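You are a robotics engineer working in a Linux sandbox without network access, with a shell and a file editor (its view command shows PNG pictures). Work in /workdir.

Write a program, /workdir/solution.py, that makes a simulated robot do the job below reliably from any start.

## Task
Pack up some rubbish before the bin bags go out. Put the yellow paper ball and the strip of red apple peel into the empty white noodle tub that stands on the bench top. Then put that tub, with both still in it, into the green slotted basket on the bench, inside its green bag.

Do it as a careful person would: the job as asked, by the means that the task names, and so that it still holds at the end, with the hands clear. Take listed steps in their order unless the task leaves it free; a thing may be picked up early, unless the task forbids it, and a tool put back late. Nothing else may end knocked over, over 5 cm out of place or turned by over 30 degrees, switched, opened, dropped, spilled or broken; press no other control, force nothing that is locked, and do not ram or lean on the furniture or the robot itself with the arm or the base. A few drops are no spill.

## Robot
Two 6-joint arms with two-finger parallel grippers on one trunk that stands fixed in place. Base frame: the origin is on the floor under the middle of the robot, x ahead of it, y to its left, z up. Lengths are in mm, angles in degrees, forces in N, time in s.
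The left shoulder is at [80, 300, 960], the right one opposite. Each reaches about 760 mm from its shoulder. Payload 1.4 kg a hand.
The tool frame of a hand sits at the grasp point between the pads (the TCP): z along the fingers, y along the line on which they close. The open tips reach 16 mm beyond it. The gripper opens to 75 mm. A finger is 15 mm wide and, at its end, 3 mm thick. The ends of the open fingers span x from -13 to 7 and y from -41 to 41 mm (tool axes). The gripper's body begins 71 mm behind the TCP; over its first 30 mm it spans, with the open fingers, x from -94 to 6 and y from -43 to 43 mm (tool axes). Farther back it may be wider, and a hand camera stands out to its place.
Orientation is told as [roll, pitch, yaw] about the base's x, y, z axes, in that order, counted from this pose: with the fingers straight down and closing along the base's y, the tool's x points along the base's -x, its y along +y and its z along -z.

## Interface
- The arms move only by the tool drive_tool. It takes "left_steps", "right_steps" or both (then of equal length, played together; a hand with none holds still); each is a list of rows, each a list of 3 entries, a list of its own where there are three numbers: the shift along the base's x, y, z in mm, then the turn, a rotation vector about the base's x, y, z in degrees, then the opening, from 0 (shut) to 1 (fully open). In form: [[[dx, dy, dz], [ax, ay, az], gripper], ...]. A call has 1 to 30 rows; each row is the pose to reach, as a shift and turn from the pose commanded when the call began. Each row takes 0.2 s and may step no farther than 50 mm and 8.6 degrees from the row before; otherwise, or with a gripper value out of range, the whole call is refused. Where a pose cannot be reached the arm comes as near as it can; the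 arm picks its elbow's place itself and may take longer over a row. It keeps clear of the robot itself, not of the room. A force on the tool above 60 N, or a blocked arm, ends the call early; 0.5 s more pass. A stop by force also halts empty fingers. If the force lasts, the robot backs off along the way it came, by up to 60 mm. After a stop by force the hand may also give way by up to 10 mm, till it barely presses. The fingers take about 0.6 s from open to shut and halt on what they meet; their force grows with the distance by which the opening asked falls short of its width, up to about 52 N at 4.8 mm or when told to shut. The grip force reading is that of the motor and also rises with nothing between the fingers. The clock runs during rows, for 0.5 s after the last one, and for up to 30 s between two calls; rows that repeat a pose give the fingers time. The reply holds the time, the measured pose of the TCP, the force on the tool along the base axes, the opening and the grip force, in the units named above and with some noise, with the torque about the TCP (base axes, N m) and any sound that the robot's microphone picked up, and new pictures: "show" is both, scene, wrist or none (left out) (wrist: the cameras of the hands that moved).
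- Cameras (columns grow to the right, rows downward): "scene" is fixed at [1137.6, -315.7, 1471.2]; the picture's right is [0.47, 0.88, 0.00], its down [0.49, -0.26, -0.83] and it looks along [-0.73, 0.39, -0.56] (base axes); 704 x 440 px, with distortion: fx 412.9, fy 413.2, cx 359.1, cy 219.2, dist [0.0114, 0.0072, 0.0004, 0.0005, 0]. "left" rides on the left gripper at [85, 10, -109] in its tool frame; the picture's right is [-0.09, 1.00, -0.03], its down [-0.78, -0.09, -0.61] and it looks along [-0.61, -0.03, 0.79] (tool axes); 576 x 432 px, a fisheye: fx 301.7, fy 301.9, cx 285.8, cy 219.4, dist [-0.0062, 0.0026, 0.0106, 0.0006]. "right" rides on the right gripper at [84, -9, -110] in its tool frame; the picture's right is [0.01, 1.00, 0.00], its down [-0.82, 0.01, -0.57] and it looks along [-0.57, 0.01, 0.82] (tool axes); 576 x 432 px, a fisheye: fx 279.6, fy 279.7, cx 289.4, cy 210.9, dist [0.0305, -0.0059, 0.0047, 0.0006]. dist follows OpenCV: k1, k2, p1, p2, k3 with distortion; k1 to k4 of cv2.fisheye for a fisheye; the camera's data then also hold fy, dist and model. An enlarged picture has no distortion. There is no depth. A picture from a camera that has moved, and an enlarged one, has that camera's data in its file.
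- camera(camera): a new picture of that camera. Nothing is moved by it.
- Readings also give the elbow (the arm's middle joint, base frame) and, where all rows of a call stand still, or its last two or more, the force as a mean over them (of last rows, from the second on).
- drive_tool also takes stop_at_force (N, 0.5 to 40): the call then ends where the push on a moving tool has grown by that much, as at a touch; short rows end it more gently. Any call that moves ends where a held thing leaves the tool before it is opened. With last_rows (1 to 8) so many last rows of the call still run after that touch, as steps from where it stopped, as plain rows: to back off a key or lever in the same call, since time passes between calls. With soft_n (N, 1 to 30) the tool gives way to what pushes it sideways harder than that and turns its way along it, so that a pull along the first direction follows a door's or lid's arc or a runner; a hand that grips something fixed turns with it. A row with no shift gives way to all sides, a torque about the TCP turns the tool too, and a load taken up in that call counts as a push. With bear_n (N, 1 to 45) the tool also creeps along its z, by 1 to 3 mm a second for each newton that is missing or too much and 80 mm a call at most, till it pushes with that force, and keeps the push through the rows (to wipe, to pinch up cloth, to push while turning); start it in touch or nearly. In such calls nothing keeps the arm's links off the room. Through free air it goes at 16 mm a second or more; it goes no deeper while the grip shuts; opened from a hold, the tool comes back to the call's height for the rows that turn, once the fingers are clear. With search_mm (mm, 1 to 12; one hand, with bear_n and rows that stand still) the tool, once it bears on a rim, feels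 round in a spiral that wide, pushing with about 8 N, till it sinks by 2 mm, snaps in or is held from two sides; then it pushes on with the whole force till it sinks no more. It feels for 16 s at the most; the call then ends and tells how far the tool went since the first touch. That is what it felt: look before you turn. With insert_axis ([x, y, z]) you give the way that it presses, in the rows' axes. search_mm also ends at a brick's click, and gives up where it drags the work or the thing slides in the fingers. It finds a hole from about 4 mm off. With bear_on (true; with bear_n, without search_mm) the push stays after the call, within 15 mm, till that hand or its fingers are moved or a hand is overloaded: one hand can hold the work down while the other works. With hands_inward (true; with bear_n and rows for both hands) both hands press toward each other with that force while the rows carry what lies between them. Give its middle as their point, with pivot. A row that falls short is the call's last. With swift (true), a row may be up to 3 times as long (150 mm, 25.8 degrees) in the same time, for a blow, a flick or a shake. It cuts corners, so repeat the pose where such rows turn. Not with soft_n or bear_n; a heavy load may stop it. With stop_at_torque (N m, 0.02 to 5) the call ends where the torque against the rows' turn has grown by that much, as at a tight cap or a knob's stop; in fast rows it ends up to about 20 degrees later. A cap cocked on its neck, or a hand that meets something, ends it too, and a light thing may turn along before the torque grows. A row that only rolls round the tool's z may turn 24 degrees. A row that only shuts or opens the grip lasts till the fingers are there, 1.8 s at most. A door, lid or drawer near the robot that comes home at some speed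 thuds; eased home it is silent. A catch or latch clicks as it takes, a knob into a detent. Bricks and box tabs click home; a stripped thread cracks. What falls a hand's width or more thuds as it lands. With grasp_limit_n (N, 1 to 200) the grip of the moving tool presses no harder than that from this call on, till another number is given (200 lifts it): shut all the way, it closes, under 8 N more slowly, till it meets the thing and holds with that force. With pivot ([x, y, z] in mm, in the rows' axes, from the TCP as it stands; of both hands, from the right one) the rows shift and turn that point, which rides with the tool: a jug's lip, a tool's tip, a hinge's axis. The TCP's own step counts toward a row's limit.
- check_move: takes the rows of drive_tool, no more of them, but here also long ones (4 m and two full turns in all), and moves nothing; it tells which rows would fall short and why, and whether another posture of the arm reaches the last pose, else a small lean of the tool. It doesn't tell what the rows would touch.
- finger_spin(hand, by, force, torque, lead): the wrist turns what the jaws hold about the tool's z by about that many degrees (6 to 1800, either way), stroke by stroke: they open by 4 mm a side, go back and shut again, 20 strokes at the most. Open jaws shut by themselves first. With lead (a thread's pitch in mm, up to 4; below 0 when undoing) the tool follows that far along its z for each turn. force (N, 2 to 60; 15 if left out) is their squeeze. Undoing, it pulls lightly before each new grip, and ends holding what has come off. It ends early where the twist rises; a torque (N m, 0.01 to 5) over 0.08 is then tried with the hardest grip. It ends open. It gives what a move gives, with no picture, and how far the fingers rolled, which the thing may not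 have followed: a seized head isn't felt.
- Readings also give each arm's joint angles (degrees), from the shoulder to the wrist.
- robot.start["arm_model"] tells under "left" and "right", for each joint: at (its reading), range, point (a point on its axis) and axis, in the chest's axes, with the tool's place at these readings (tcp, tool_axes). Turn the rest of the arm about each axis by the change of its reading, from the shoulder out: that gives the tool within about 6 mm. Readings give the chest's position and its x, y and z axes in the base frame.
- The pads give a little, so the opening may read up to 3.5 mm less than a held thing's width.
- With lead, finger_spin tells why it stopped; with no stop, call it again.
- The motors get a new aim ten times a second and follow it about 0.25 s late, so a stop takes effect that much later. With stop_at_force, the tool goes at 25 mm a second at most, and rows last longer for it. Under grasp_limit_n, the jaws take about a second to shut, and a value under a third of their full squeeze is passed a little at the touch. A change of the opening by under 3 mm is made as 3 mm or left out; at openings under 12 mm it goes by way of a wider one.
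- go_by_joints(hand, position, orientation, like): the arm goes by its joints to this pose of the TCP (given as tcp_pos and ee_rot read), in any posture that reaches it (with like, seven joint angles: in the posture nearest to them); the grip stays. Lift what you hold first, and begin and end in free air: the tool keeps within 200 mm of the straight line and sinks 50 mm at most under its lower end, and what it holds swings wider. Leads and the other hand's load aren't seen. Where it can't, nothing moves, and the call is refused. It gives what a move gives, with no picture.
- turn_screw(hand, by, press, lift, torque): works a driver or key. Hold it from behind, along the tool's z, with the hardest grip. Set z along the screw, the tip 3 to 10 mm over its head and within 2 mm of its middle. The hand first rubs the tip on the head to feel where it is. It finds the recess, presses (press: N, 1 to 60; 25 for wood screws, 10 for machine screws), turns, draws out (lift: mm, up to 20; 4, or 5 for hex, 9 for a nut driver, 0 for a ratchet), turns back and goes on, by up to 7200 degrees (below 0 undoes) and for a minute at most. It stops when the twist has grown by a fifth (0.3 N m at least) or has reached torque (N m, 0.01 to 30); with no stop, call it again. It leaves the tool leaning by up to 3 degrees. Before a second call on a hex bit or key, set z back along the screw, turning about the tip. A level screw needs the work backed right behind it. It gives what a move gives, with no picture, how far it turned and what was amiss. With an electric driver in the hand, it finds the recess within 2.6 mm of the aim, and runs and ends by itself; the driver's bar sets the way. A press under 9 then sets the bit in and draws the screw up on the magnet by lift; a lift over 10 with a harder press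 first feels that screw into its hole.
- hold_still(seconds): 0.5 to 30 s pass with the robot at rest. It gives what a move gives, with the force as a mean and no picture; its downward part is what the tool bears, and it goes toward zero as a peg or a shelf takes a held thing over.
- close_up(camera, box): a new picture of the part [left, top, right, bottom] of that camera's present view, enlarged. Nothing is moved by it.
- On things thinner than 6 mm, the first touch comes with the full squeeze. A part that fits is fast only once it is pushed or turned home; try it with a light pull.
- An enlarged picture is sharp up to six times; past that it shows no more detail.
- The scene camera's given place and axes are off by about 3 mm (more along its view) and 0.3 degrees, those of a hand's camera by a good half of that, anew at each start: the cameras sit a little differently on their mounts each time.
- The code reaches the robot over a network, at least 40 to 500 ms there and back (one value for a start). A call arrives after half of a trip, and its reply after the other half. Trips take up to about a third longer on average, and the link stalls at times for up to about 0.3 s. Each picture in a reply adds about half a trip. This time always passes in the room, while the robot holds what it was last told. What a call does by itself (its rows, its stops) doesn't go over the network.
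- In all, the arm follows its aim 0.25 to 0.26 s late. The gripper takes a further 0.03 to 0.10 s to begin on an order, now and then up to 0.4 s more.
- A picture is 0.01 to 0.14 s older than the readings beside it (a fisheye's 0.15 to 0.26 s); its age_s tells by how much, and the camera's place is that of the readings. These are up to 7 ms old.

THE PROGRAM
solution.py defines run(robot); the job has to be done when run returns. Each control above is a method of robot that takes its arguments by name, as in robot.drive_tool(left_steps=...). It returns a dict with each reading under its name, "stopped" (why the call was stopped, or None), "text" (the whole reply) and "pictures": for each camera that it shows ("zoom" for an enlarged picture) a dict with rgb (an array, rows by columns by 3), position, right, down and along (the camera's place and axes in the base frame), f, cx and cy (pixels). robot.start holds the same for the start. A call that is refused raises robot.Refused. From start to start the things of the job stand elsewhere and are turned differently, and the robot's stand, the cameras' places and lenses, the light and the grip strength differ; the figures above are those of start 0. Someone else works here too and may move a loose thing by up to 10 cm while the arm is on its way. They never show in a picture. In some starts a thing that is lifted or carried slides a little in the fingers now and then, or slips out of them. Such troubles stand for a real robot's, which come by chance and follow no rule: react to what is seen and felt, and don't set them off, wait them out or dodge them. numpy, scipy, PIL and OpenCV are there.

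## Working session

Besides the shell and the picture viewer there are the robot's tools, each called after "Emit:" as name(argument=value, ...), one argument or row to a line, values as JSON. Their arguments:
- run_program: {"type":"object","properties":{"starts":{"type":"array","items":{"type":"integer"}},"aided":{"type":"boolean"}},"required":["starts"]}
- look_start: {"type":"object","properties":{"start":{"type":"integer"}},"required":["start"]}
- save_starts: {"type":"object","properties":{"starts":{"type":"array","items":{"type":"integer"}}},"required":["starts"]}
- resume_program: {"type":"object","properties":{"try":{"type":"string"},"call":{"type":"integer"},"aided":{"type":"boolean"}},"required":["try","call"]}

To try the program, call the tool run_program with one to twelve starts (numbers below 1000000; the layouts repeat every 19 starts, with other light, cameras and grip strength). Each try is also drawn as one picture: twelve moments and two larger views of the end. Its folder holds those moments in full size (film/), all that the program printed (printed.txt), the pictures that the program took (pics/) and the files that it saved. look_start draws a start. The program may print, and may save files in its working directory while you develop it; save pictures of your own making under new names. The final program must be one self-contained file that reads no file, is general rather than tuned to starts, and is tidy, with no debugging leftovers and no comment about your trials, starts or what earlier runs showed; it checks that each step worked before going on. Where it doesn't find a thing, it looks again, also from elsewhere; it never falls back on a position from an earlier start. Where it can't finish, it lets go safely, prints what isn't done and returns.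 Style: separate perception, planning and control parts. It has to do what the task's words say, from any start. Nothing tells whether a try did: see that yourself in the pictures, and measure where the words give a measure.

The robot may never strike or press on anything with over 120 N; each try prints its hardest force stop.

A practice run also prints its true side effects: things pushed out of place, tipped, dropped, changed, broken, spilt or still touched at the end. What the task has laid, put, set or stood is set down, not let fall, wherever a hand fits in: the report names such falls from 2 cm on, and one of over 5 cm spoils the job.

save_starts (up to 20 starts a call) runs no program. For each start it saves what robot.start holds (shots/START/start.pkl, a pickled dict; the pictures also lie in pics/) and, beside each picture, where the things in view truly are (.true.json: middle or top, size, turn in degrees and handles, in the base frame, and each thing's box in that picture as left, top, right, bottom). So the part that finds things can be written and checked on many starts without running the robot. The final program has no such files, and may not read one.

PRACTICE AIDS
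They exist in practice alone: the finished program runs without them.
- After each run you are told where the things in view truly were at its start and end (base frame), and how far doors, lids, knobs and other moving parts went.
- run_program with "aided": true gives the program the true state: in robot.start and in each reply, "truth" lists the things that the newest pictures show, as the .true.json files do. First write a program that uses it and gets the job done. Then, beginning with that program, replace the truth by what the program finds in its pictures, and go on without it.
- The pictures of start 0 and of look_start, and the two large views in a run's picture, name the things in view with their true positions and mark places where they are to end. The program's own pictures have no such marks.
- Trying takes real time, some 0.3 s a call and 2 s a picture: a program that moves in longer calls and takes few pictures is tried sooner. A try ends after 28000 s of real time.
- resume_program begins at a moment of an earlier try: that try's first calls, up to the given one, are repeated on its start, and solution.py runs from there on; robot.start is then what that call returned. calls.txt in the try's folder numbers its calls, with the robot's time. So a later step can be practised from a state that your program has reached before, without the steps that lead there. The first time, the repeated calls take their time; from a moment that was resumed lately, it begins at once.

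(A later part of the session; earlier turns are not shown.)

```bash
cd /workdir && cat src/e_task.py && cat src/x_log.py && cat dev/build.sh
```

```text
class Job:
    """The steps of the task. Each one looks before it acts, checks its outcome and raises Trouble if that is wrong."""
    MOST_TROUBLES = 10
    LITTER_FORCE, TUB_FORCE = 10, 20

    def __init__(self, robot):
        self.overview = Overview(robot)
        self.left, self.right = self.arms = Arm(robot, "left"), Arm(robot, "right")
        self.tub = self.basket = self.busy = self.taken_from = None
        self.bench_as_read = {}
        self.in_tub = {}
        self.tub_in_basket = False

    # Moving about

    def obstacles(self, with_tub=True):
        solids = [(BASKET_WITH_BAG, self.basket), (TUB, self.tub if with_tub else None)]
        return Obstacles([solid for solid in solids if solid[1] is not None])

    def on_bench(self, arm, place, height=0.0):
        """The place at a height above the bench, as this arm reads the bench's height."""
        return np.r_[place[:2], self.bench_as_read.get(arm, self.overview.bench) + height]

    def travel(self, arm, goal, with_tub=True, speed=160.0):
        if self.busy not in (None, arm):
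            self.park(self.busy)
        self.busy = arm
        spheres = np.vstack([arm.plan.shape.whole(arm.opening), arm.load])
        arm.follow(arm.plan.path(arm.pose, goal, spheres, self.overview.bench, self.obstacles(with_tub)), speed)

    def rise(self, arm, height):
        missing = self.overview.bench + height - arm.pose.p[2]
        if missing > 10:
            arm.follow([arm.plan.above(arm.pose, part * missing) for part in (0.25, 0.5, 0.75, 1)], 100)

    def park(self, arm):
        sights = [self.overview.middle] + [foot + 100 * UP for _, foot in self.obstacles().solids]
        self.travel(arm, arm.plan.rest(self.overview.view.pose.p, sights))
        self.busy = None

    # Looking

    def prepare(self):
        """Lift the left hand from beside the basket, then survey the bench."""
        self.basket = find_bag(self.overview.view, self.overview.middle, self.overview.WORK_SPAN)
        self.left.open(0.0)
        self.rise(self.left, 290)
        self.park(self.left)

    def survey(self):
        self.overview.look()
        self.tub = self.overview.tub()
        self.basket = self.overview.basket()
        print("survey", self.tub, self.basket)  # DEBUG
        if self.tub is None:
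            raise Trouble("the tub wasn't found")
        if self.basket is None:
            raise Trouble("the basket wasn't found")

    def sight_tub(self, arm, view, slack):
        near = self.on_bench(arm, self.tub)
        finder = TubFinder(view, near)
        seen = finder.standing(near, 36, slack)
        if seen.share < 0.75:
            seen = max(seen, finder.standing(near, 124, slack), key=lambda fit: fit.share)
        print("sight", arm.side, seen.foot, seen.axis * 57.3, round(seen.share, 2))  # DEBUG
        if not seen.sure:
            raise Trouble("the tub isn't where it was")
        return seen

    def gauge_by_tub(self, arm):
        """Find the tub from the side. As it stands upright on the bench, it tells how the hand is really turned,
        and how high the arm reads the bench. Gives how far the tub was from where it was expected."""
        seen, expected = self.sight_tub(arm, arm.look(), 7), self.on_bench(arm, self.tub)
        righting = levelling(seen.axis)
        arm.kin.skew = righting @ arm.kin.skew
        self.tub = arm.pose.p + righting @ (seen.foot - arm.pose.p)
        self.bench_as_read[arm] = self.tub[2]
        self.overview.note_bench(self.tub[2])
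        print("   foot", self.tub, "skew", turn_between(np.eye(3), arm.kin.skew))  # DEBUG
        return np.linalg.norm(self.tub - expected)

    def inspect_tub(self, arm):
        """Look into the tub from above and note what lies where in it."""
        for _ in range(3):
            aimed_at = self.on_bench(arm, self.tub)
            self.travel(arm, arm.plan.viewpoint(aimed_at, 280, self.obstacles()).pose)
            view = arm.look()
            self.tub = self.sight_tub(arm, view, 1).foot
            if np.linalg.norm(self.tub - aimed_at) < 35:
                break
        self.in_tub = {kind: place - self.tub for kind, place in litter_in_tub(view, self.tub).items()}
        print("in tub", {k.name: v for k, v in self.in_tub.items()})  # DEBUG

    @staticmethod
    def sight_litter(arm, kind, near):
        found = find_litter(arm.look(), kind, near, 150, 14)
        print("sight", kind.name, found[:2])  # DEBUG
        if not found:
            raise Trouble(f"{kind.name} isn't where it was")
        return found[0]

    def locate(self, kind):
        self.overview.look()
        patch = self.overview.litter(kind)
        if patch is None and self.busy:
            self.park(self.busy)
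            return self.locate(kind)
        if patch is None:
            raise Trouble(f"{kind.name} wasn't found")
        print("locate", patch)  # DEBUG
        return patch

    # The litter

    def touch_bench(self, arm, pose):
        """Go down by small steps till the hand stops following them: the fingertips then rest on the bench."""
        arm.follow([backed_off(pose, 14), pose.shifted(4 * UP)], 45, free=False)
        for depth in (2, 8, 14, 20):
            before = arm.pose.p[2]
            arm.follow([pose.shifted(-depth * UP)], 45, free=False)
            print("touch", depth, before - pose.p[2], arm.pose.p - pose.p)  # DEBUG
            if before - arm.pose.p[2] < 3 and arm.pose.p[2] > pose.p[2] - depth + 3:
                break
        self.bench_as_read[arm] = lowest_tip(arm.pose, arm.opening)

    def close_in(self, arm, kind, patch, grasp):
        """Bring the open fingers round the litter, looking again at each height. Gives where it lies."""
        heights, sightings, tolerance = [100, 45, 0], [], 7
        for _ in range(12):
            print("grasp", patch.middle, grasp.numbers, grasp.cost)  # DEBUG
            if not grasp.feasible:
                raise Trouble(f"{kind.name} is out of reach")
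            height = heights.pop(0)
            touching = height == 0 and kind is Peel
            if height == 100:
                self.travel(arm, backed_off(grasp.pose, height))
            elif touching:
                self.touch_bench(arm, grasp.pose)
            else:
                start = 0.7 * np.linalg.norm(arm.pose.p - grasp.pose.p) + 0.3 * height
                arm.follow([backed_off(grasp.pose, start), backed_off(grasp.pose, height)], 70, free=height > 0)
            seen = self.sight_litter(arm, kind, patch.middle)
            sightings = sightings + [seen] if seen.misses(patch.middle) < 14 else [seen]
            level = self.on_bench(arm, seen.middle, kind.middle_height)[2]
            before, patch = patch, replace(seen, middle=triangulate(kind, sightings, level, 1.5 if touching else 7))
            print("in tool", arm.pose.local(patch.middle))  # DEBUG
            moved = kind.moved(before, patch)
            grasp = arm.plan.litter_grasp(kind, patch, self.obstacles(), None if moved else grasp)
            if moved:
                heights = [100, 45, 0]
            elif height == 0:
                if np.linalg.norm(grasp.pose.p - arm.pose.p) < tolerance:
                    return patch
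                heights, tolerance = [0], tolerance + 4
            if height == 0:
                arm.follow([backed_off(arm.pose, 60 if moved else 20)], 70, free=False)
        raise Trouble(f"the fingers don't get round {kind.name}")

    def pick_up(self, kind):
        patch = self.locate(kind)
        for arm in (self.right, self.left):
            patch.middle = self.on_bench(arm, patch.middle, kind.middle_height)
            grasp = arm.plan.litter_grasp(kind, patch, self.obstacles())
            if grasp.feasible:
                break
        arm.opening = kind.opening
        patch = self.close_in(arm, kind, patch, grasp)
        arm.shut(self.LITTER_FORCE)
        width = arm.width
        arm.load, self.taken_from = kind.load(arm.pose, patch), arm.pose
        self.check_hold(arm, kind)
        arm.follow([backed_off(arm.pose, 80)], 100, free=False)
        self.check_hold(arm, kind)
        return arm, width + 6

    @staticmethod
    def check_hold(arm, kind):
        if not kind.held_widths[0] < arm.width < kind.held_widths[1]:
            raise Trouble(f"{kind.name} isn't in the fingers")

    def plan_release(self, arm, opening, like=None):
        foot = self.on_bench(arm, self.tub)
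        ball = foot + self.in_tub[Ball] if Ball in self.in_tub else None
        release = arm.plan.release_in_tub(foot, arm.load, opening, ball, self.obstacles(with_tub=False), like)
        print("release", release.numbers, release.cost)  # DEBUG
        if not release.feasible:
            raise Trouble("the tub is out of reach")
        return release

    def put_in_tub(self, arm, kind, opening):
        for _ in range(3):
            release = self.plan_release(arm, opening)
            self.travel(arm, arm.plan.stand_off(release.pose, self.on_bench(arm, self.tub, 55), 260))
            if self.gauge_by_tub(arm) < 30:
                break
        release = self.plan_release(arm, opening, release)
        self.check_hold(arm, kind)
        arm.follow(release.way, 70, free=False)
        print("release lag", arm.pose.p - release.pose.p)  # DEBUG
        arm.open(opening)
        arm.follow([release.way[-2]], 70, free=False)
        arm.open(opening + 12)
        arm.follow(release.way[-3::-1], 100, free=False)
        arm.look()  # DEBUG

    # The tub

    def take_tub(self, arm, grip, grasp):
        arm.opening = RIM_OPENING
        self.travel(arm, arm.plan.above(grasp.pose, 90))
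        for heights in ((35,), (24, 0)):
            before = self.tub
            self.sight_tub(arm)
            if np.linalg.norm(self.tub - before) > 35:
                raise Trouble("the tub has been moved")
            grasp = arm.plan.tub_grasp(self.tub, grip, self.obstacles(with_tub=False), grasp)
            arm.follow([backed_off(grasp.pose, height) for height in heights], 70)
        print("grasp lag", arm.pose.p - grasp.pose.p, grasp.cost)  # DEBUG
        arm.shut(self.TUB_FORCE)
        arm.load, self.taken_from = tub_spheres(grip.inverse()), arm.pose
        self.check_hold(arm, TubWall)
        arm.follow([arm.plan.above(grasp.pose, 40)], 70)
        return self.sight_held_tub(arm, grip.inverse())

    def sight_held_tub(self, arm, tub_in_tool):
        """How the tub sits in the fingers now."""
        self.check_hold(arm, TubWall)
        expected = arm.pose.times(tub_in_tool)
        seen = TubFinder(arm.look(), expected.p).held(arm.pose, tub_in_tool)
        print("held", seen.foot - expected.p, (seen.axis - expected.R[:, 2]) * 57.3, round(seen.share, 2))  # DEBUG
        if seen.sure:
            tub_in_tool = arm.pose.inverse().times(Pose(seen.foot, levelling(seen.axis).T))
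        arm.load = tub_spheres(tub_in_tool)
        return tub_in_tool

    def put_tub_in_basket(self):
        arm = self.left
        if self.busy:
            self.park(self.busy)
        self.survey()
        for pitch in (19, 28):
            options = [(grip, arm.plan.tub_grasp(self.on_bench(arm, self.tub), grip, self.obstacles(with_tub=False)))
                       for grip in (rim_grip(1, pitch), rim_grip(-1, pitch))]
            grip, grasp = min(options, key=lambda option: option[1].cost)
            if grasp.feasible:
                break
        else:
            raise Trouble("the tub is out of reach")
        tub_in_tool = self.take_tub(arm, grip, grasp)
        end = arm.plan.release_in_basket(self.basket, tub_in_tool)
        self.travel(arm, end.way[0], with_tub=False, speed=110)
        tub_in_tool = self.sight_held_tub(arm, tub_in_tool)
        again = self.overview.basket_near(self.basket)
        print("basket", self.basket, again)  # DEBUG
        end = arm.plan.release_in_basket(self.basket, tub_in_tool, end)
        print("end", end.numbers, end.cost)  # DEBUG
        arm.follow(end.way, 50, free=False)
        print("end lag", arm.pose.p - end.pose.p)  # DEBUG
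        arm.open(RIM_RELEASE_OPENING)
        arm.follow(end.way[-2::-1], 80, free=False)
        arm.opening = FULL_OPENING
        self.tub = None
        self.travel(arm, arm.plan.viewpoint(self.basket + 80 * UP, 330, self.obstacles()).pose)
        arm.look()
        self.tub_in_basket = True
        self.park(arm)
        self.overview.close_up(self.basket + 120 * UP, 190)  # DEBUG

    # The whole

    def recover(self):
        arm = self.busy
        if arm is None:
            return
        arm.open(min(arm.width + 10, FULL_OPENING) if len(arm.load) else arm.opening)
        self.rise(arm, 140)
        self.park(arm)

    def carry_out(self):
        self.survey()
        for kind in LITTER:
            if kind not in self.in_tub:
                arm, opening = self.pick_up(kind)
                self.put_in_tub(arm, kind, opening)
                self.inspect_tub(arm)
                if kind not in self.in_tub:
                    raise Trouble(f"{kind.name} doesn't show in the tub")
        self.put_tub_in_basket()


def run(robot):
    job = Job(robot)
    job.prepare()
    for _ in range(4):
        try:
            job.carry_out()
            return
        except Trouble as trouble:
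            print("TROUBLE", trouble)
            job.recover()

import pickle as _pk, time as _tm
class Logged:
    def __init__(s, robot):
        s.r=robot; s.start=robot.start; s.Refused=robot.Refused; s.log=[('start',{},robot.start)]; s.n=0
    def __getattr__(s,name):
        def f(**k):
            r=getattr(s.r,name)(**k); s.n+=1; s.log.append((name,k,r))
            if name=='drive_tool':
                for h in('left','right'):
                    if h+'_steps' in k:
                        print(f"  #{s.n} t{r['t']} {h[0]} n{len(k[h+'_steps'])} d{np.round(k[h+'_steps'][-1][0]).tolist()} p{r[h+'_tcp_pos']} r{r[h+'_ee_rot']} F{r[h+'_wrist_force']} w{r[h+'_gripper_width']} g{r[h+'_grip_force']}",r['stopped'] or '',[l for l in r['text'].split('\n') if 'ound' in l or 'short' in l] or '')
            return r
        return f
    def save(s):
        for _,_,r in s.log:
            for p in r.get('pictures',{}).values():
                p['png']=cv2.imencode('.png',p.pop('rgb'))[1]
        _pk.dump(s.log,open('log.pkl','wb'))
_run=run
def run(robot):
    np.set_printoptions(precision=1,suppress=True)
    L=Logged(robot)
    import contextlib
    with open('out.txt','w') as f, contextlib.redirect_stdout(f):
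        try: _run(L)
        finally: L.save()
cd /workdir
if [ "$1" = final ]; then cat src/a_head.py src/b_see.py src/c_plan.py src/d_arm.py src/e_task.py | grep -v '# DEBUG$' > solution.py
else cat src/a_head.py src/b_see.py src/c_plan.py src/d_arm.py src/e_task.py src/x_log.py > solution.py; fi
python -m pyflakes solution.py 2>/dev/null; python -c "import solution"
```

```bash
cd /workdir && cat src/c_plan.py
```

```text
# ---------------------------------------------------------------------------------------------
# Planning
# ---------------------------------------------------------------------------------------------

FINGERS_DOWN = np.diag([-1.0, 1.0, -1.0])
FULL_OPENING = 75.0
RIM_OPENING = 45.0
RIM_RELEASE_OPENING = 14.0


class Kinematics:
    """Closed-form model of one arm: base swing, shoulder, elbow, wrist pitch, wrist swing, roll.

    Poses are those of the real hand, which is turned by `skew` about the TCP against the hand as the motors read it.
    """
    LOW = np.array([-140.0, -88, 2, -88, 2, -118])
    HIGH = np.array([140.0, 118, 175, 88, 178, 118])
    SHOULDER_AHEAD, UPPER_ARM, FOREARM, WRIST_LINK = 20.0, 264.0, 252.24, 74.0
    FOREARM_BEND = np.arctan2(60, 245)
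    WRIST_IN_TOOL = np.array([-44.0, 0.0, -166.3])
    LONGEST_STRETCH = 503.0

    def __init__(self, model, chest):
        self.base = np.array([*model["point"][0][:2], model["point"][1][2]]) + chest
        self.skew = np.eye(3)

    def as_read(self, pose):
        return Pose(pose.p, self.skew.T @ pose.R)

    def as_real(self, pose):
        return Pose(pose.p, self.skew @ pose.R)

    def bearing(self, point):
        return np.degrees(np.arctan2(point[1] - self.base[1], point[0] - self.base[0]))

    def joints(self, pose):
        """Joint angles for the poses, and by how much each pose is out of range (0 if it is within)."""
        pose = self.as_read(pose)
        wrist = pose.point(self.WRIST_IN_TOOL) - self.base
        swing = np.arctan2(wrist[..., 1], wrist[..., 0])
        c, s, z = np.cos(swing), np.sin(swing), pose.R[..., 2]
        lean = np.arctan2(z[..., 0] * c + z[..., 1] * s, -z[..., 2])
        aside = np.arcsin(np.clip(z[..., 1] * c - z[..., 0] * s, -1, 1))
        ahead = np.stack([np.cos(lean) * c, np.cos(lean) * s, np.sin(lean)], -1)
        roll = np.arctan2((ahead * pose.R[..., 1]).sum(-1), -(ahead * pose.R[..., 0]).sum(-1))
        out = np.hypot(wrist[..., 0], wrist[..., 1]) - self.SHOULDER_AHEAD - self.WRIST_LINK * np.sin(lean)
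        up = wrist[..., 2] + self.WRIST_LINK * np.cos(lean)
        stretch, a, b = np.hypot(out, up), self.UPPER_ARM, self.FOREARM
        bend = np.arccos(np.clip((stretch ** 2 - a * a - b * b) / (2 * a * b), -1, 1))
        shoulder = np.arctan2(out, up) - np.arctan2(b * np.sin(bend), a + b * np.cos(bend))
        elbow = bend + self.FOREARM_BEND
        q = np.degrees(np.stack([swing, shoulder, elbow, np.pi - lean - shoulder - elbow, np.pi / 2 - aside, roll], -1))
        beyond = (excess(q - self.HIGH + 5) + excess(self.LOW + 5 - q)).sum(-1)
        return q, beyond + excess(stretch - self.LONGEST_STRETCH)

    def frames(self, q):
        """The tool's pose and the places of the elbow, the forearm's end, the wrist and the wrist's motor."""
        swing, shoulder, elbow, pitch, aside, roll = np.moveaxis(q, -1, 0)
        heading = turn("z", swing)

        def link(angle, length):
            return heading @ turn("y", angle) @ UP * length

        at_elbow = self.base + heading[..., 0] * self.SHOULDER_AHEAD + link(shoulder, self.UPPER_ARM)
        at_pitch = at_elbow + link(shoulder + elbow - np.degrees(self.FOREARM_BEND), self.FOREARM)
        total = shoulder + elbow + pitch
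        wrist = at_pitch + link(total, self.WRIST_LINK)
        R = heading @ turn("zxy", -roll, 90 - aside, total - 180) @ FINGERS_DOWN
        tool = self.as_real(Pose(wrist - R @ self.WRIST_IN_TOOL, R))
        return tool, at_elbow, at_pitch, wrist, wrist + link(total - 90, 55)

    def pose(self, q):
        return self.frames(q)[0]

    def link_spheres(self, q):
        """Centres and radii of spheres that cover the arm from the elbow to the wrist."""
        _, elbow, pitch, wrist, motor = self.frames(q)
        centres = [elbow + t * (pitch - elbow) for t in np.linspace(0, 1, 6)] + [wrist, motor]
        return np.stack(centres, -2), np.full(len(centres), 38.0)


class HandShape:
    """Spheres (x, y, z, radius), in the tool frame, along the edges of the hand and of its camera."""
    FINGER_EDGE = strung([(7, 25, -68), (7, 25, -48), (6, 2, 16), (-7, 2, 16), (-94, 25, -54), (-94, 25, -68)], 11)
    PLATE_EDGE = strung([(6, 0, -64), (6, 36, -64), (0, 43, -72), (-84, 43, -72), (-94, 36, -64), (-94, 0, -64),
                         (-94, 15, -110), (-84, 43, -84), (0, 43, -84)], 25)

    def __init__(self, camera_at):
        housing = camera_at + [7, 0, -9]
        stick = strung([(-15, 0, housing[2] - 4), housing - [0, 0, 4]], 20)
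        self.camera = np.vstack([np.c_[stick, np.full(len(stick), 6.0)], [*housing, 16.0]])

    def body(self, opening):
        half = np.vstack([self.FINGER_EDGE + [0, opening / 2, 0], self.PLATE_EDGE])
        edges = np.vstack([half, half * [1, -1, 1]])
        motor = [(-44, 0, z, 29) for z in (-110, -135)]
        return np.vstack([np.c_[edges, np.zeros(len(edges))], motor])

    def whole(self, opening):
        return np.vstack([self.body(opening), self.camera])


def room_outside(vessel, foot, points):
    """Distance from the points to a vessel taken as solid; negative within it."""
    d = points - foot
    aside = np.hypot(d[..., 0], d[..., 1]) - vessel.radius_at(d[..., 2])
    above = d[..., 2] - vessel.height
    return np.where((aside > 0) & (above > 0), np.hypot(aside, above), np.maximum(aside, above))


def room_inside(vessel, foot, points):
    """Distance to a vessel's wall for points that have to stay within it or above it."""
    d = points - foot
    aside = vessel.radius_at(d[..., 2]) - np.hypot(d[..., 0], d[..., 1])
    above = d[..., 2] - vessel.height
    return np.where((aside > 0) & (above > 0), np.hypot(aside, above), np.maximum(aside, above))


def least_room(room, pose, spheres):
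    return (room(pose.place(spheres[:, :3])) - spheres[:, 3]).min(-1)


@dataclass
class Obstacles:
    """Upright things on the bench, as (vessel, foot) pairs."""
    solids: list

    def room(self, points):
        free = np.full(points.shape[:-1], 1000.0)
        for vessel, foot in self.solids:
            free = np.minimum(free, room_outside(vessel, foot, points))
        return free


def hand_axes(yaw, pitch, roll):
    """Fingers down, pitched so that the camera sinks, rolled so that one finger sinks, then yawed."""
    return turn("yxz", -pitch, roll, yaw) @ FINGERS_DOWN


def backed_off(pose, distance):
    """The pose withdrawn along a line halfway between the fingers' own direction and the vertical."""
    return pose.shifted(distance * unit(UP - pose.R[..., 2]))


def lowest_tip(pose, opening):
    return pose.place([(x, side * opening / 2, 16) for x in (-7, 6) for side in (-1, 1)])[..., 2].min(-1)


TUB_FLARE = np.degrees(np.arctan2(TUB.rim - TUB.foot, TUB.height))


def rim_grip(side, pitch):
    """The tool's pose, in the tub's frame, with the tub's wall between the pads."""
    return Pose(np.array([0, side * (TUB.rim - 0.8), TUB.height - 3.0]), hand_axes(0, pitch, -side * TUB_FLARE))


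def tub_spheres(tub_in_tool):
    return np.c_[tub_in_tool.place(TUB_POINTS), np.zeros(len(TUB_POINTS))]


@dataclass
class Choice:
    """A planned pose, the numbers that it was made from, its cost, and any poses that lead in to it."""
    pose: Pose
    numbers: np.ndarray
    cost: float
    way: list = None

    @property
    def feasible(self):
        return self.cost < 150


def choose(pose_of, cost, bounds, rounds, like=None):
    """The cheapest pose within the bounds, or close to an earlier choice."""
    if like is None:
        x, _ = best_of(cost, bounds, rounds)
    else:
        x, _ = best_of(lambda x: cost(x) + 0.02 * ((x.T - like.numbers) ** 2).sum(-1), around(like.numbers, 15), 25, 80)
    return Choice(pose_of(x), x, cost(x[:, None])[0])


def cheapest(choices):
    return min(choices, key=lambda choice: choice.cost)


class Planner:
    """Chooses poses and paths for one arm."""
    MOST_TUB_LEAN = 15.0

    def __init__(self, kinematics, camera):
        self.kin, self.camera, self.shape = kinematics, camera, HandShape(camera.p)

    def strain(self, pose):
        return 30 * self.kin.joints(pose)[1]

    def room(self, pose, spheres, obstacles):
        centres, radii = self.kin.link_spheres(self.kin.joints(pose)[0])
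        return np.minimum(least_room(obstacles.room, pose, spheres), (obstacles.room(centres) - radii).min(-1))

    def approach_cost(self, pose, opening, bench, obstacles, way):
        """Cost of being out of reach or too near to something, at a grasp and on the way in to it."""
        spheres = self.shape.whole(opening)
        upper = spheres[spheres[:, 2] < -30]
        cost = 8 * excess(20 - least_room(lambda x: x[..., 2] - bench, pose, upper))
        for at in (pose, backed_off(pose, way / 2), backed_off(pose, way)):
            room = self.room(at, spheres, obstacles)
            cost = cost + self.strain(at) + 0.6 * excess(22 - room) + 5 * excess(8 - room)
        return cost

    def rest(self, eye, sights):
        """A folded pose, swung outward as far as it takes to keep out of an eye's lines of sight."""
        q = np.array([[swing * np.sign(self.kin.base[1]), -25, 95, 75, 90, 0] for swing in (0, 25, 50, 75)], float)
        body = np.concatenate([self.kin.link_spheres(q)[0], self.kin.pose(q).place([(0, 0, 0), (-44, 0, -80)])], 1)
        lines = np.vstack([strung([eye, sight], 25) for sight in sights])
        clear = np.linalg.norm(body[:, :, None] - lines, axis=-1).min((1, 2))
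        return self.kin.pose(q[np.minimum(clear, 130).argmax()])

    def viewpoint(self, target, height, obstacles):
        """A pose in which the hand's camera looks down on the target, past the fingers."""
        bearing, spheres = self.kin.bearing(target), self.shape.whole(FULL_OPENING)

        def pose_of(x):
            R = turn("zxyz", x[3], x[4], -x[5], bearing) @ FINGERS_DOWN
            return Pose(target + x[:3].T - R @ self.camera.p, R)

        def cost(x):
            pose = pose_of(x)
            right, down, along = np.einsum("nij,in->jn", pose.R @ self.camera.R, -x[:3])
            framing = (excess(abs(np.degrees(np.arctan2(right, along))) - 22)
                       + excess(abs(np.degrees(np.arctan2(down, along)) + 18) - 4))
            taste = 0.002 * (x[0] ** 2 + x[1] ** 2 + (x[2] - height) ** 2) + 0.08 * abs(x[3]) + 0.01 * x[4] ** 2
            return taste + 3 * framing + self.strain(pose) + 4 * excess(30 - self.room(pose, spheres, obstacles))

        bounds = [(-130, 130), (-130, 130), (height - 40, height + 60), (-100, 100), (-30, 30), (-25, 45)]
        return choose(pose_of, cost, bounds, 50)

    def ball_grasp(self, patch, obstacles, like=None):
        bearing, bench = self.kin.bearing(patch.middle), patch.middle[2] - BALL_MIDDLE

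        def pose_of(x):
            R = hand_axes(bearing + x[0], x[1], x[2])
            return Pose(patch.middle - R @ np.array([-3.0, 0, 6]), R)

        def cost(x):
            taste = 0.05 * abs(x[0]) + 0.01 * (x[1] - 15) ** 2 + 0.06 * x[2] ** 2
            return taste + self.approach_cost(pose_of(x), Ball.opening, bench, obstacles, 100)

        return choose(pose_of, cost, [(-125, 125), (-25, 55), (-25, 25)], 30, like)

    def peel_grasp(self, patch, obstacles, like=None):
        """Across the strip, with the lower fingertip on the bench."""
        bearing, bench = self.kin.bearing(patch.middle), patch.middle[2] - PEEL_MIDDLE

        def pose_of(x):
            R = hand_axes(bearing + x[0], x[1], x[2])
            pose = Pose(patch.middle - R @ np.array([-2.0, 0, 11]), R)
            return pose.shifted((bench - lowest_tip(pose, 18))[..., None] * UP)

        def cost(x):
            askew = (bearing + x[0] - patch.heading + 90) % 180 - 90
            taste = 0.03 * abs(x[0]) + 0.02 * (x[1] - 5) ** 2 + 0.08 * x[2] ** 2 + 0.05 * askew ** 2
            return taste + self.approach_cost(pose_of(x), Peel.opening, bench, obstacles, 100)

        return choose(pose_of, cost, [(-125, 125), (-25, 55), (-25, 25)], 40, like)

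    def litter_grasp(self, kind, patch, obstacles, like=None):
        return (self.ball_grasp if kind is Ball else self.peel_grasp)(patch, obstacles, like)

    def tub_grasp(self, foot, grip, obstacles, like=None):
        """The place round the rim for a grip that is given in the tub's frame."""
        def pose_of(x):
            return Pose(foot, turn("z", x[0])).times(grip)

        def cost(x):
            pose = pose_of(x)
            return self.approach_cost(pose, RIM_OPENING, foot[2], obstacles, 50) + 0.03 * abs(self.kin.joints(pose)[0][:, 5])

        return choose(pose_of, cost, [(-180, 180)], 6, like)

    def way_in(self, pose_of, end, rooms, climb, step):
        """The choice, with poses that lead down to it as far from a vessel's wall as they can."""
        way = [end.numbers]
        for _ in range(int(np.ceil(climb / step))):
            def cost(x, below=way[-1]):
                pose = pose_of(x)
                change = 0.02 * ((x.T - below) ** 2 @ [1, 1, 0, 4, 4, 4])
                tight = sum(0.1 * excess(22 - room) ** 2 for room in rooms(pose))
                return self.strain(pose) + change + tight + 0.004 * (x[0] ** 2 + x[1] ** 2)

            way.append(best_of(cost, around(way[-1] + [0, 0, step, 0, 0, 0], [15, 15, 0, 6, 8, 10]), 25, 80)[0])
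        return replace(end, way=[pose_of(x) for x in reversed(way)])

    def release_in_tub(self, foot, load, opening, ball, obstacles, like=None):
        """The pose that brings the load (spheres in the tool frame) nearest to the tub's floor.

        It goes beside the ball if that is in already, else to one side, to leave room for what follows.
        """
        bearing, body = self.kin.bearing(foot), self.shape.body(opening)
        whole, middle = self.shape.whole(opening), load[:, :3].mean(0)

        def pose_of(x):
            R = hand_axes(bearing + x[3], x[4], x[5])
            return Pose(foot + np.einsum("...ij,j...->...i", turn("z", bearing + x[3]), x[:3]) - R @ middle, R)

        def inside(points):
            return room_inside(TUB, foot, points)

        def beside(points):
            return np.minimum(room_outside(TUB, foot, points), points[..., 2] - foot[2] - 25)

        def rooms(pose):
            return least_room(inside, pose, body), least_room(inside, pose, load), least_room(beside, pose, self.shape.camera)

        def lowest(pose):
            return least_room(lambda points: points[..., 2] - foot[2], pose, load)

        def cost(x):
            pose = pose_of(x)
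            fall, (hand_room, load_room, camera_room) = lowest(pose) - 5, rooms(pose)
            total = abs(fall) + 10 * excess(-fall) + 10 * excess(fall - 30) + 0.01 * abs(x[3]) + 0.004 * x[5] ** 2
            total += self.strain(pose) + self.strain(backed_off(pose, 25)) + 0.3 * excess(x[4] - 35)
            total += 4 * (excess(6 - hand_room) + excess(5 - load_room) + excess(10 - camera_room))
            total += 3 * excess(12 - self.room(pose, whole, obstacles))
            if ball is None:
                return total + 0.35 * excess(16 - abs((pose.point(middle) - foot) @ turn("z", bearing)[:, 1]))
            gap = least_room(lambda points: np.linalg.norm(points - ball, axis=-1), pose, np.vstack([body, load]))
            return total + 3 * excess(BALL_RADIUS - gap)

        sectors = [None] if like else [(-125, -15), (-15, 15), (15, 125)]
        end = cheapest(choose(pose_of, cost, [(-30, 40), (-40, 40), (10, 70), yaws, (5, 50), (-30, 30)], 60, like)
                       for yaws in sectors)
        return self.way_in(pose_of, end, rooms, TUB.height + 12 - lowest(end.pose), 16)

    def release_in_basket(self, foot, tub_in_tool, like=None):
        """The pose that has the held tub as deep in the basket as the hand fits."""
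        bearing, hand, tub = self.kin.bearing(foot), self.shape.body(RIM_RELEASE_OPENING), tub_spheres(tub_in_tool)
        middle = tub_in_tool.point([0, 0, TUB.height / 2])

        def pose_of(x):
            R = turn("zxyz", x[3], x[4], x[5], bearing) @ FINGERS_DOWN
            return Pose(foot + x[:3].T - R @ middle, R)

        def inside(points):
            return room_inside(BASKET_INSIDE, foot, points)

        def off_wall(points):
            return np.maximum(inside(points), room_outside(BASKET, foot, points))

        def lean(pose):
            return np.degrees(np.arccos(np.clip((pose.R @ tub_in_tool.R)[..., 2, 2], -1, 1)))

        def rooms(pose):
            hand_room = np.minimum(least_room(inside, pose, hand), least_room(off_wall, pose, self.shape.camera))
            return hand_room, least_room(inside, pose, tub), 22 - lean(pose) / 3

        def lowest(pose):
            return least_room(lambda points: points[..., 2] - foot[2], pose, tub)

        def cost(x):
            pose = pose_of(x)
            hand_room, tub_room, _ = rooms(pose)
            tight = excess(10 - hand_room) + excess(6 - tub_room) + excess(4 - lowest(pose))
            taste = 0.02 * abs(x[3]) + 4 * excess(lean(pose) - self.MOST_TUB_LEAN)
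            return x[2] - TUB.height / 2 + self.strain(pose) + 10 * tight + taste

        end = choose(pose_of, cost, [(-40, 40), (-40, 40), (45, 150), (-35, 60), (-35, 35), (-45, 25)], 100, like)
        return self.way_in(pose_of, end, rooms, BASKET_WITH_BAG.height + 8 - lowest(end.pose), 22)

    def above(self, pose, height):
        """The pose, raised straight up and leant as far as that takes to stay within reach."""
        bearing, leans = np.radians(self.kin.bearing(pose.p)), np.array(sorted(np.arange(-30.0, 62.0, 2.0), key=abs))
        R = turn_by(np.outer(leans, [np.sin(bearing), -np.cos(bearing), 0])) @ pose.R
        return Pose(pose.p + height * UP, R[self.strain(Pose(pose.p + height * UP, R)).argmin()])

    def stand_off(self, pose, target, distance):
        """The pose, moved without a turn so that the camera has the target in full view beyond the fingertips."""
        eye = target - distance * pose.R @ self.camera.R @ turn("x", 21) @ UP
        return self.above(Pose(eye - pose.R @ self.camera.p, pose.R), 0)

    def path(self, start, goal, spheres, bench, obstacles):
        """Poses from start to goal along straight lines in joint space, by way of higher ones where needed."""
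        def lifted(pose, height):
            return self.kin.joints(self.above(pose, height))[0]

        def room(q):
            pose = self.kin.pose(q)
            return np.minimum(self.room(pose, spheres, obstacles), least_room(lambda x: x[..., 2] - bench - 45, pose, spheres))

        first, last = self.kin.joints(start)[0], self.kin.joints(goal)[0]
        heights = (0, 40, 80, 130, 190)
        ups, downs = [lifted(start, h) for h in heights], [lifted(goal, h) for h in heights]
        ends = np.minimum(room(np.array([first, last])), 25)
        best, least = None, np.inf
        for up in ups:
            for down in downs:
                q = strung([first, up, down, last], 4.0)
                run = np.r_[0, np.cumsum(np.linalg.norm(np.diff(q, axis=0), axis=1))]
                wanted = np.minimum(25, np.minimum(ends[0] + run, ends[1] + run[-1] - run))
                cost = run[-1] + 12 * excess(wanted - room(q)).max()
                if cost < least:
                    best, least = q, cost
        return [self.kin.pose(q) for q in best[1:]]
```

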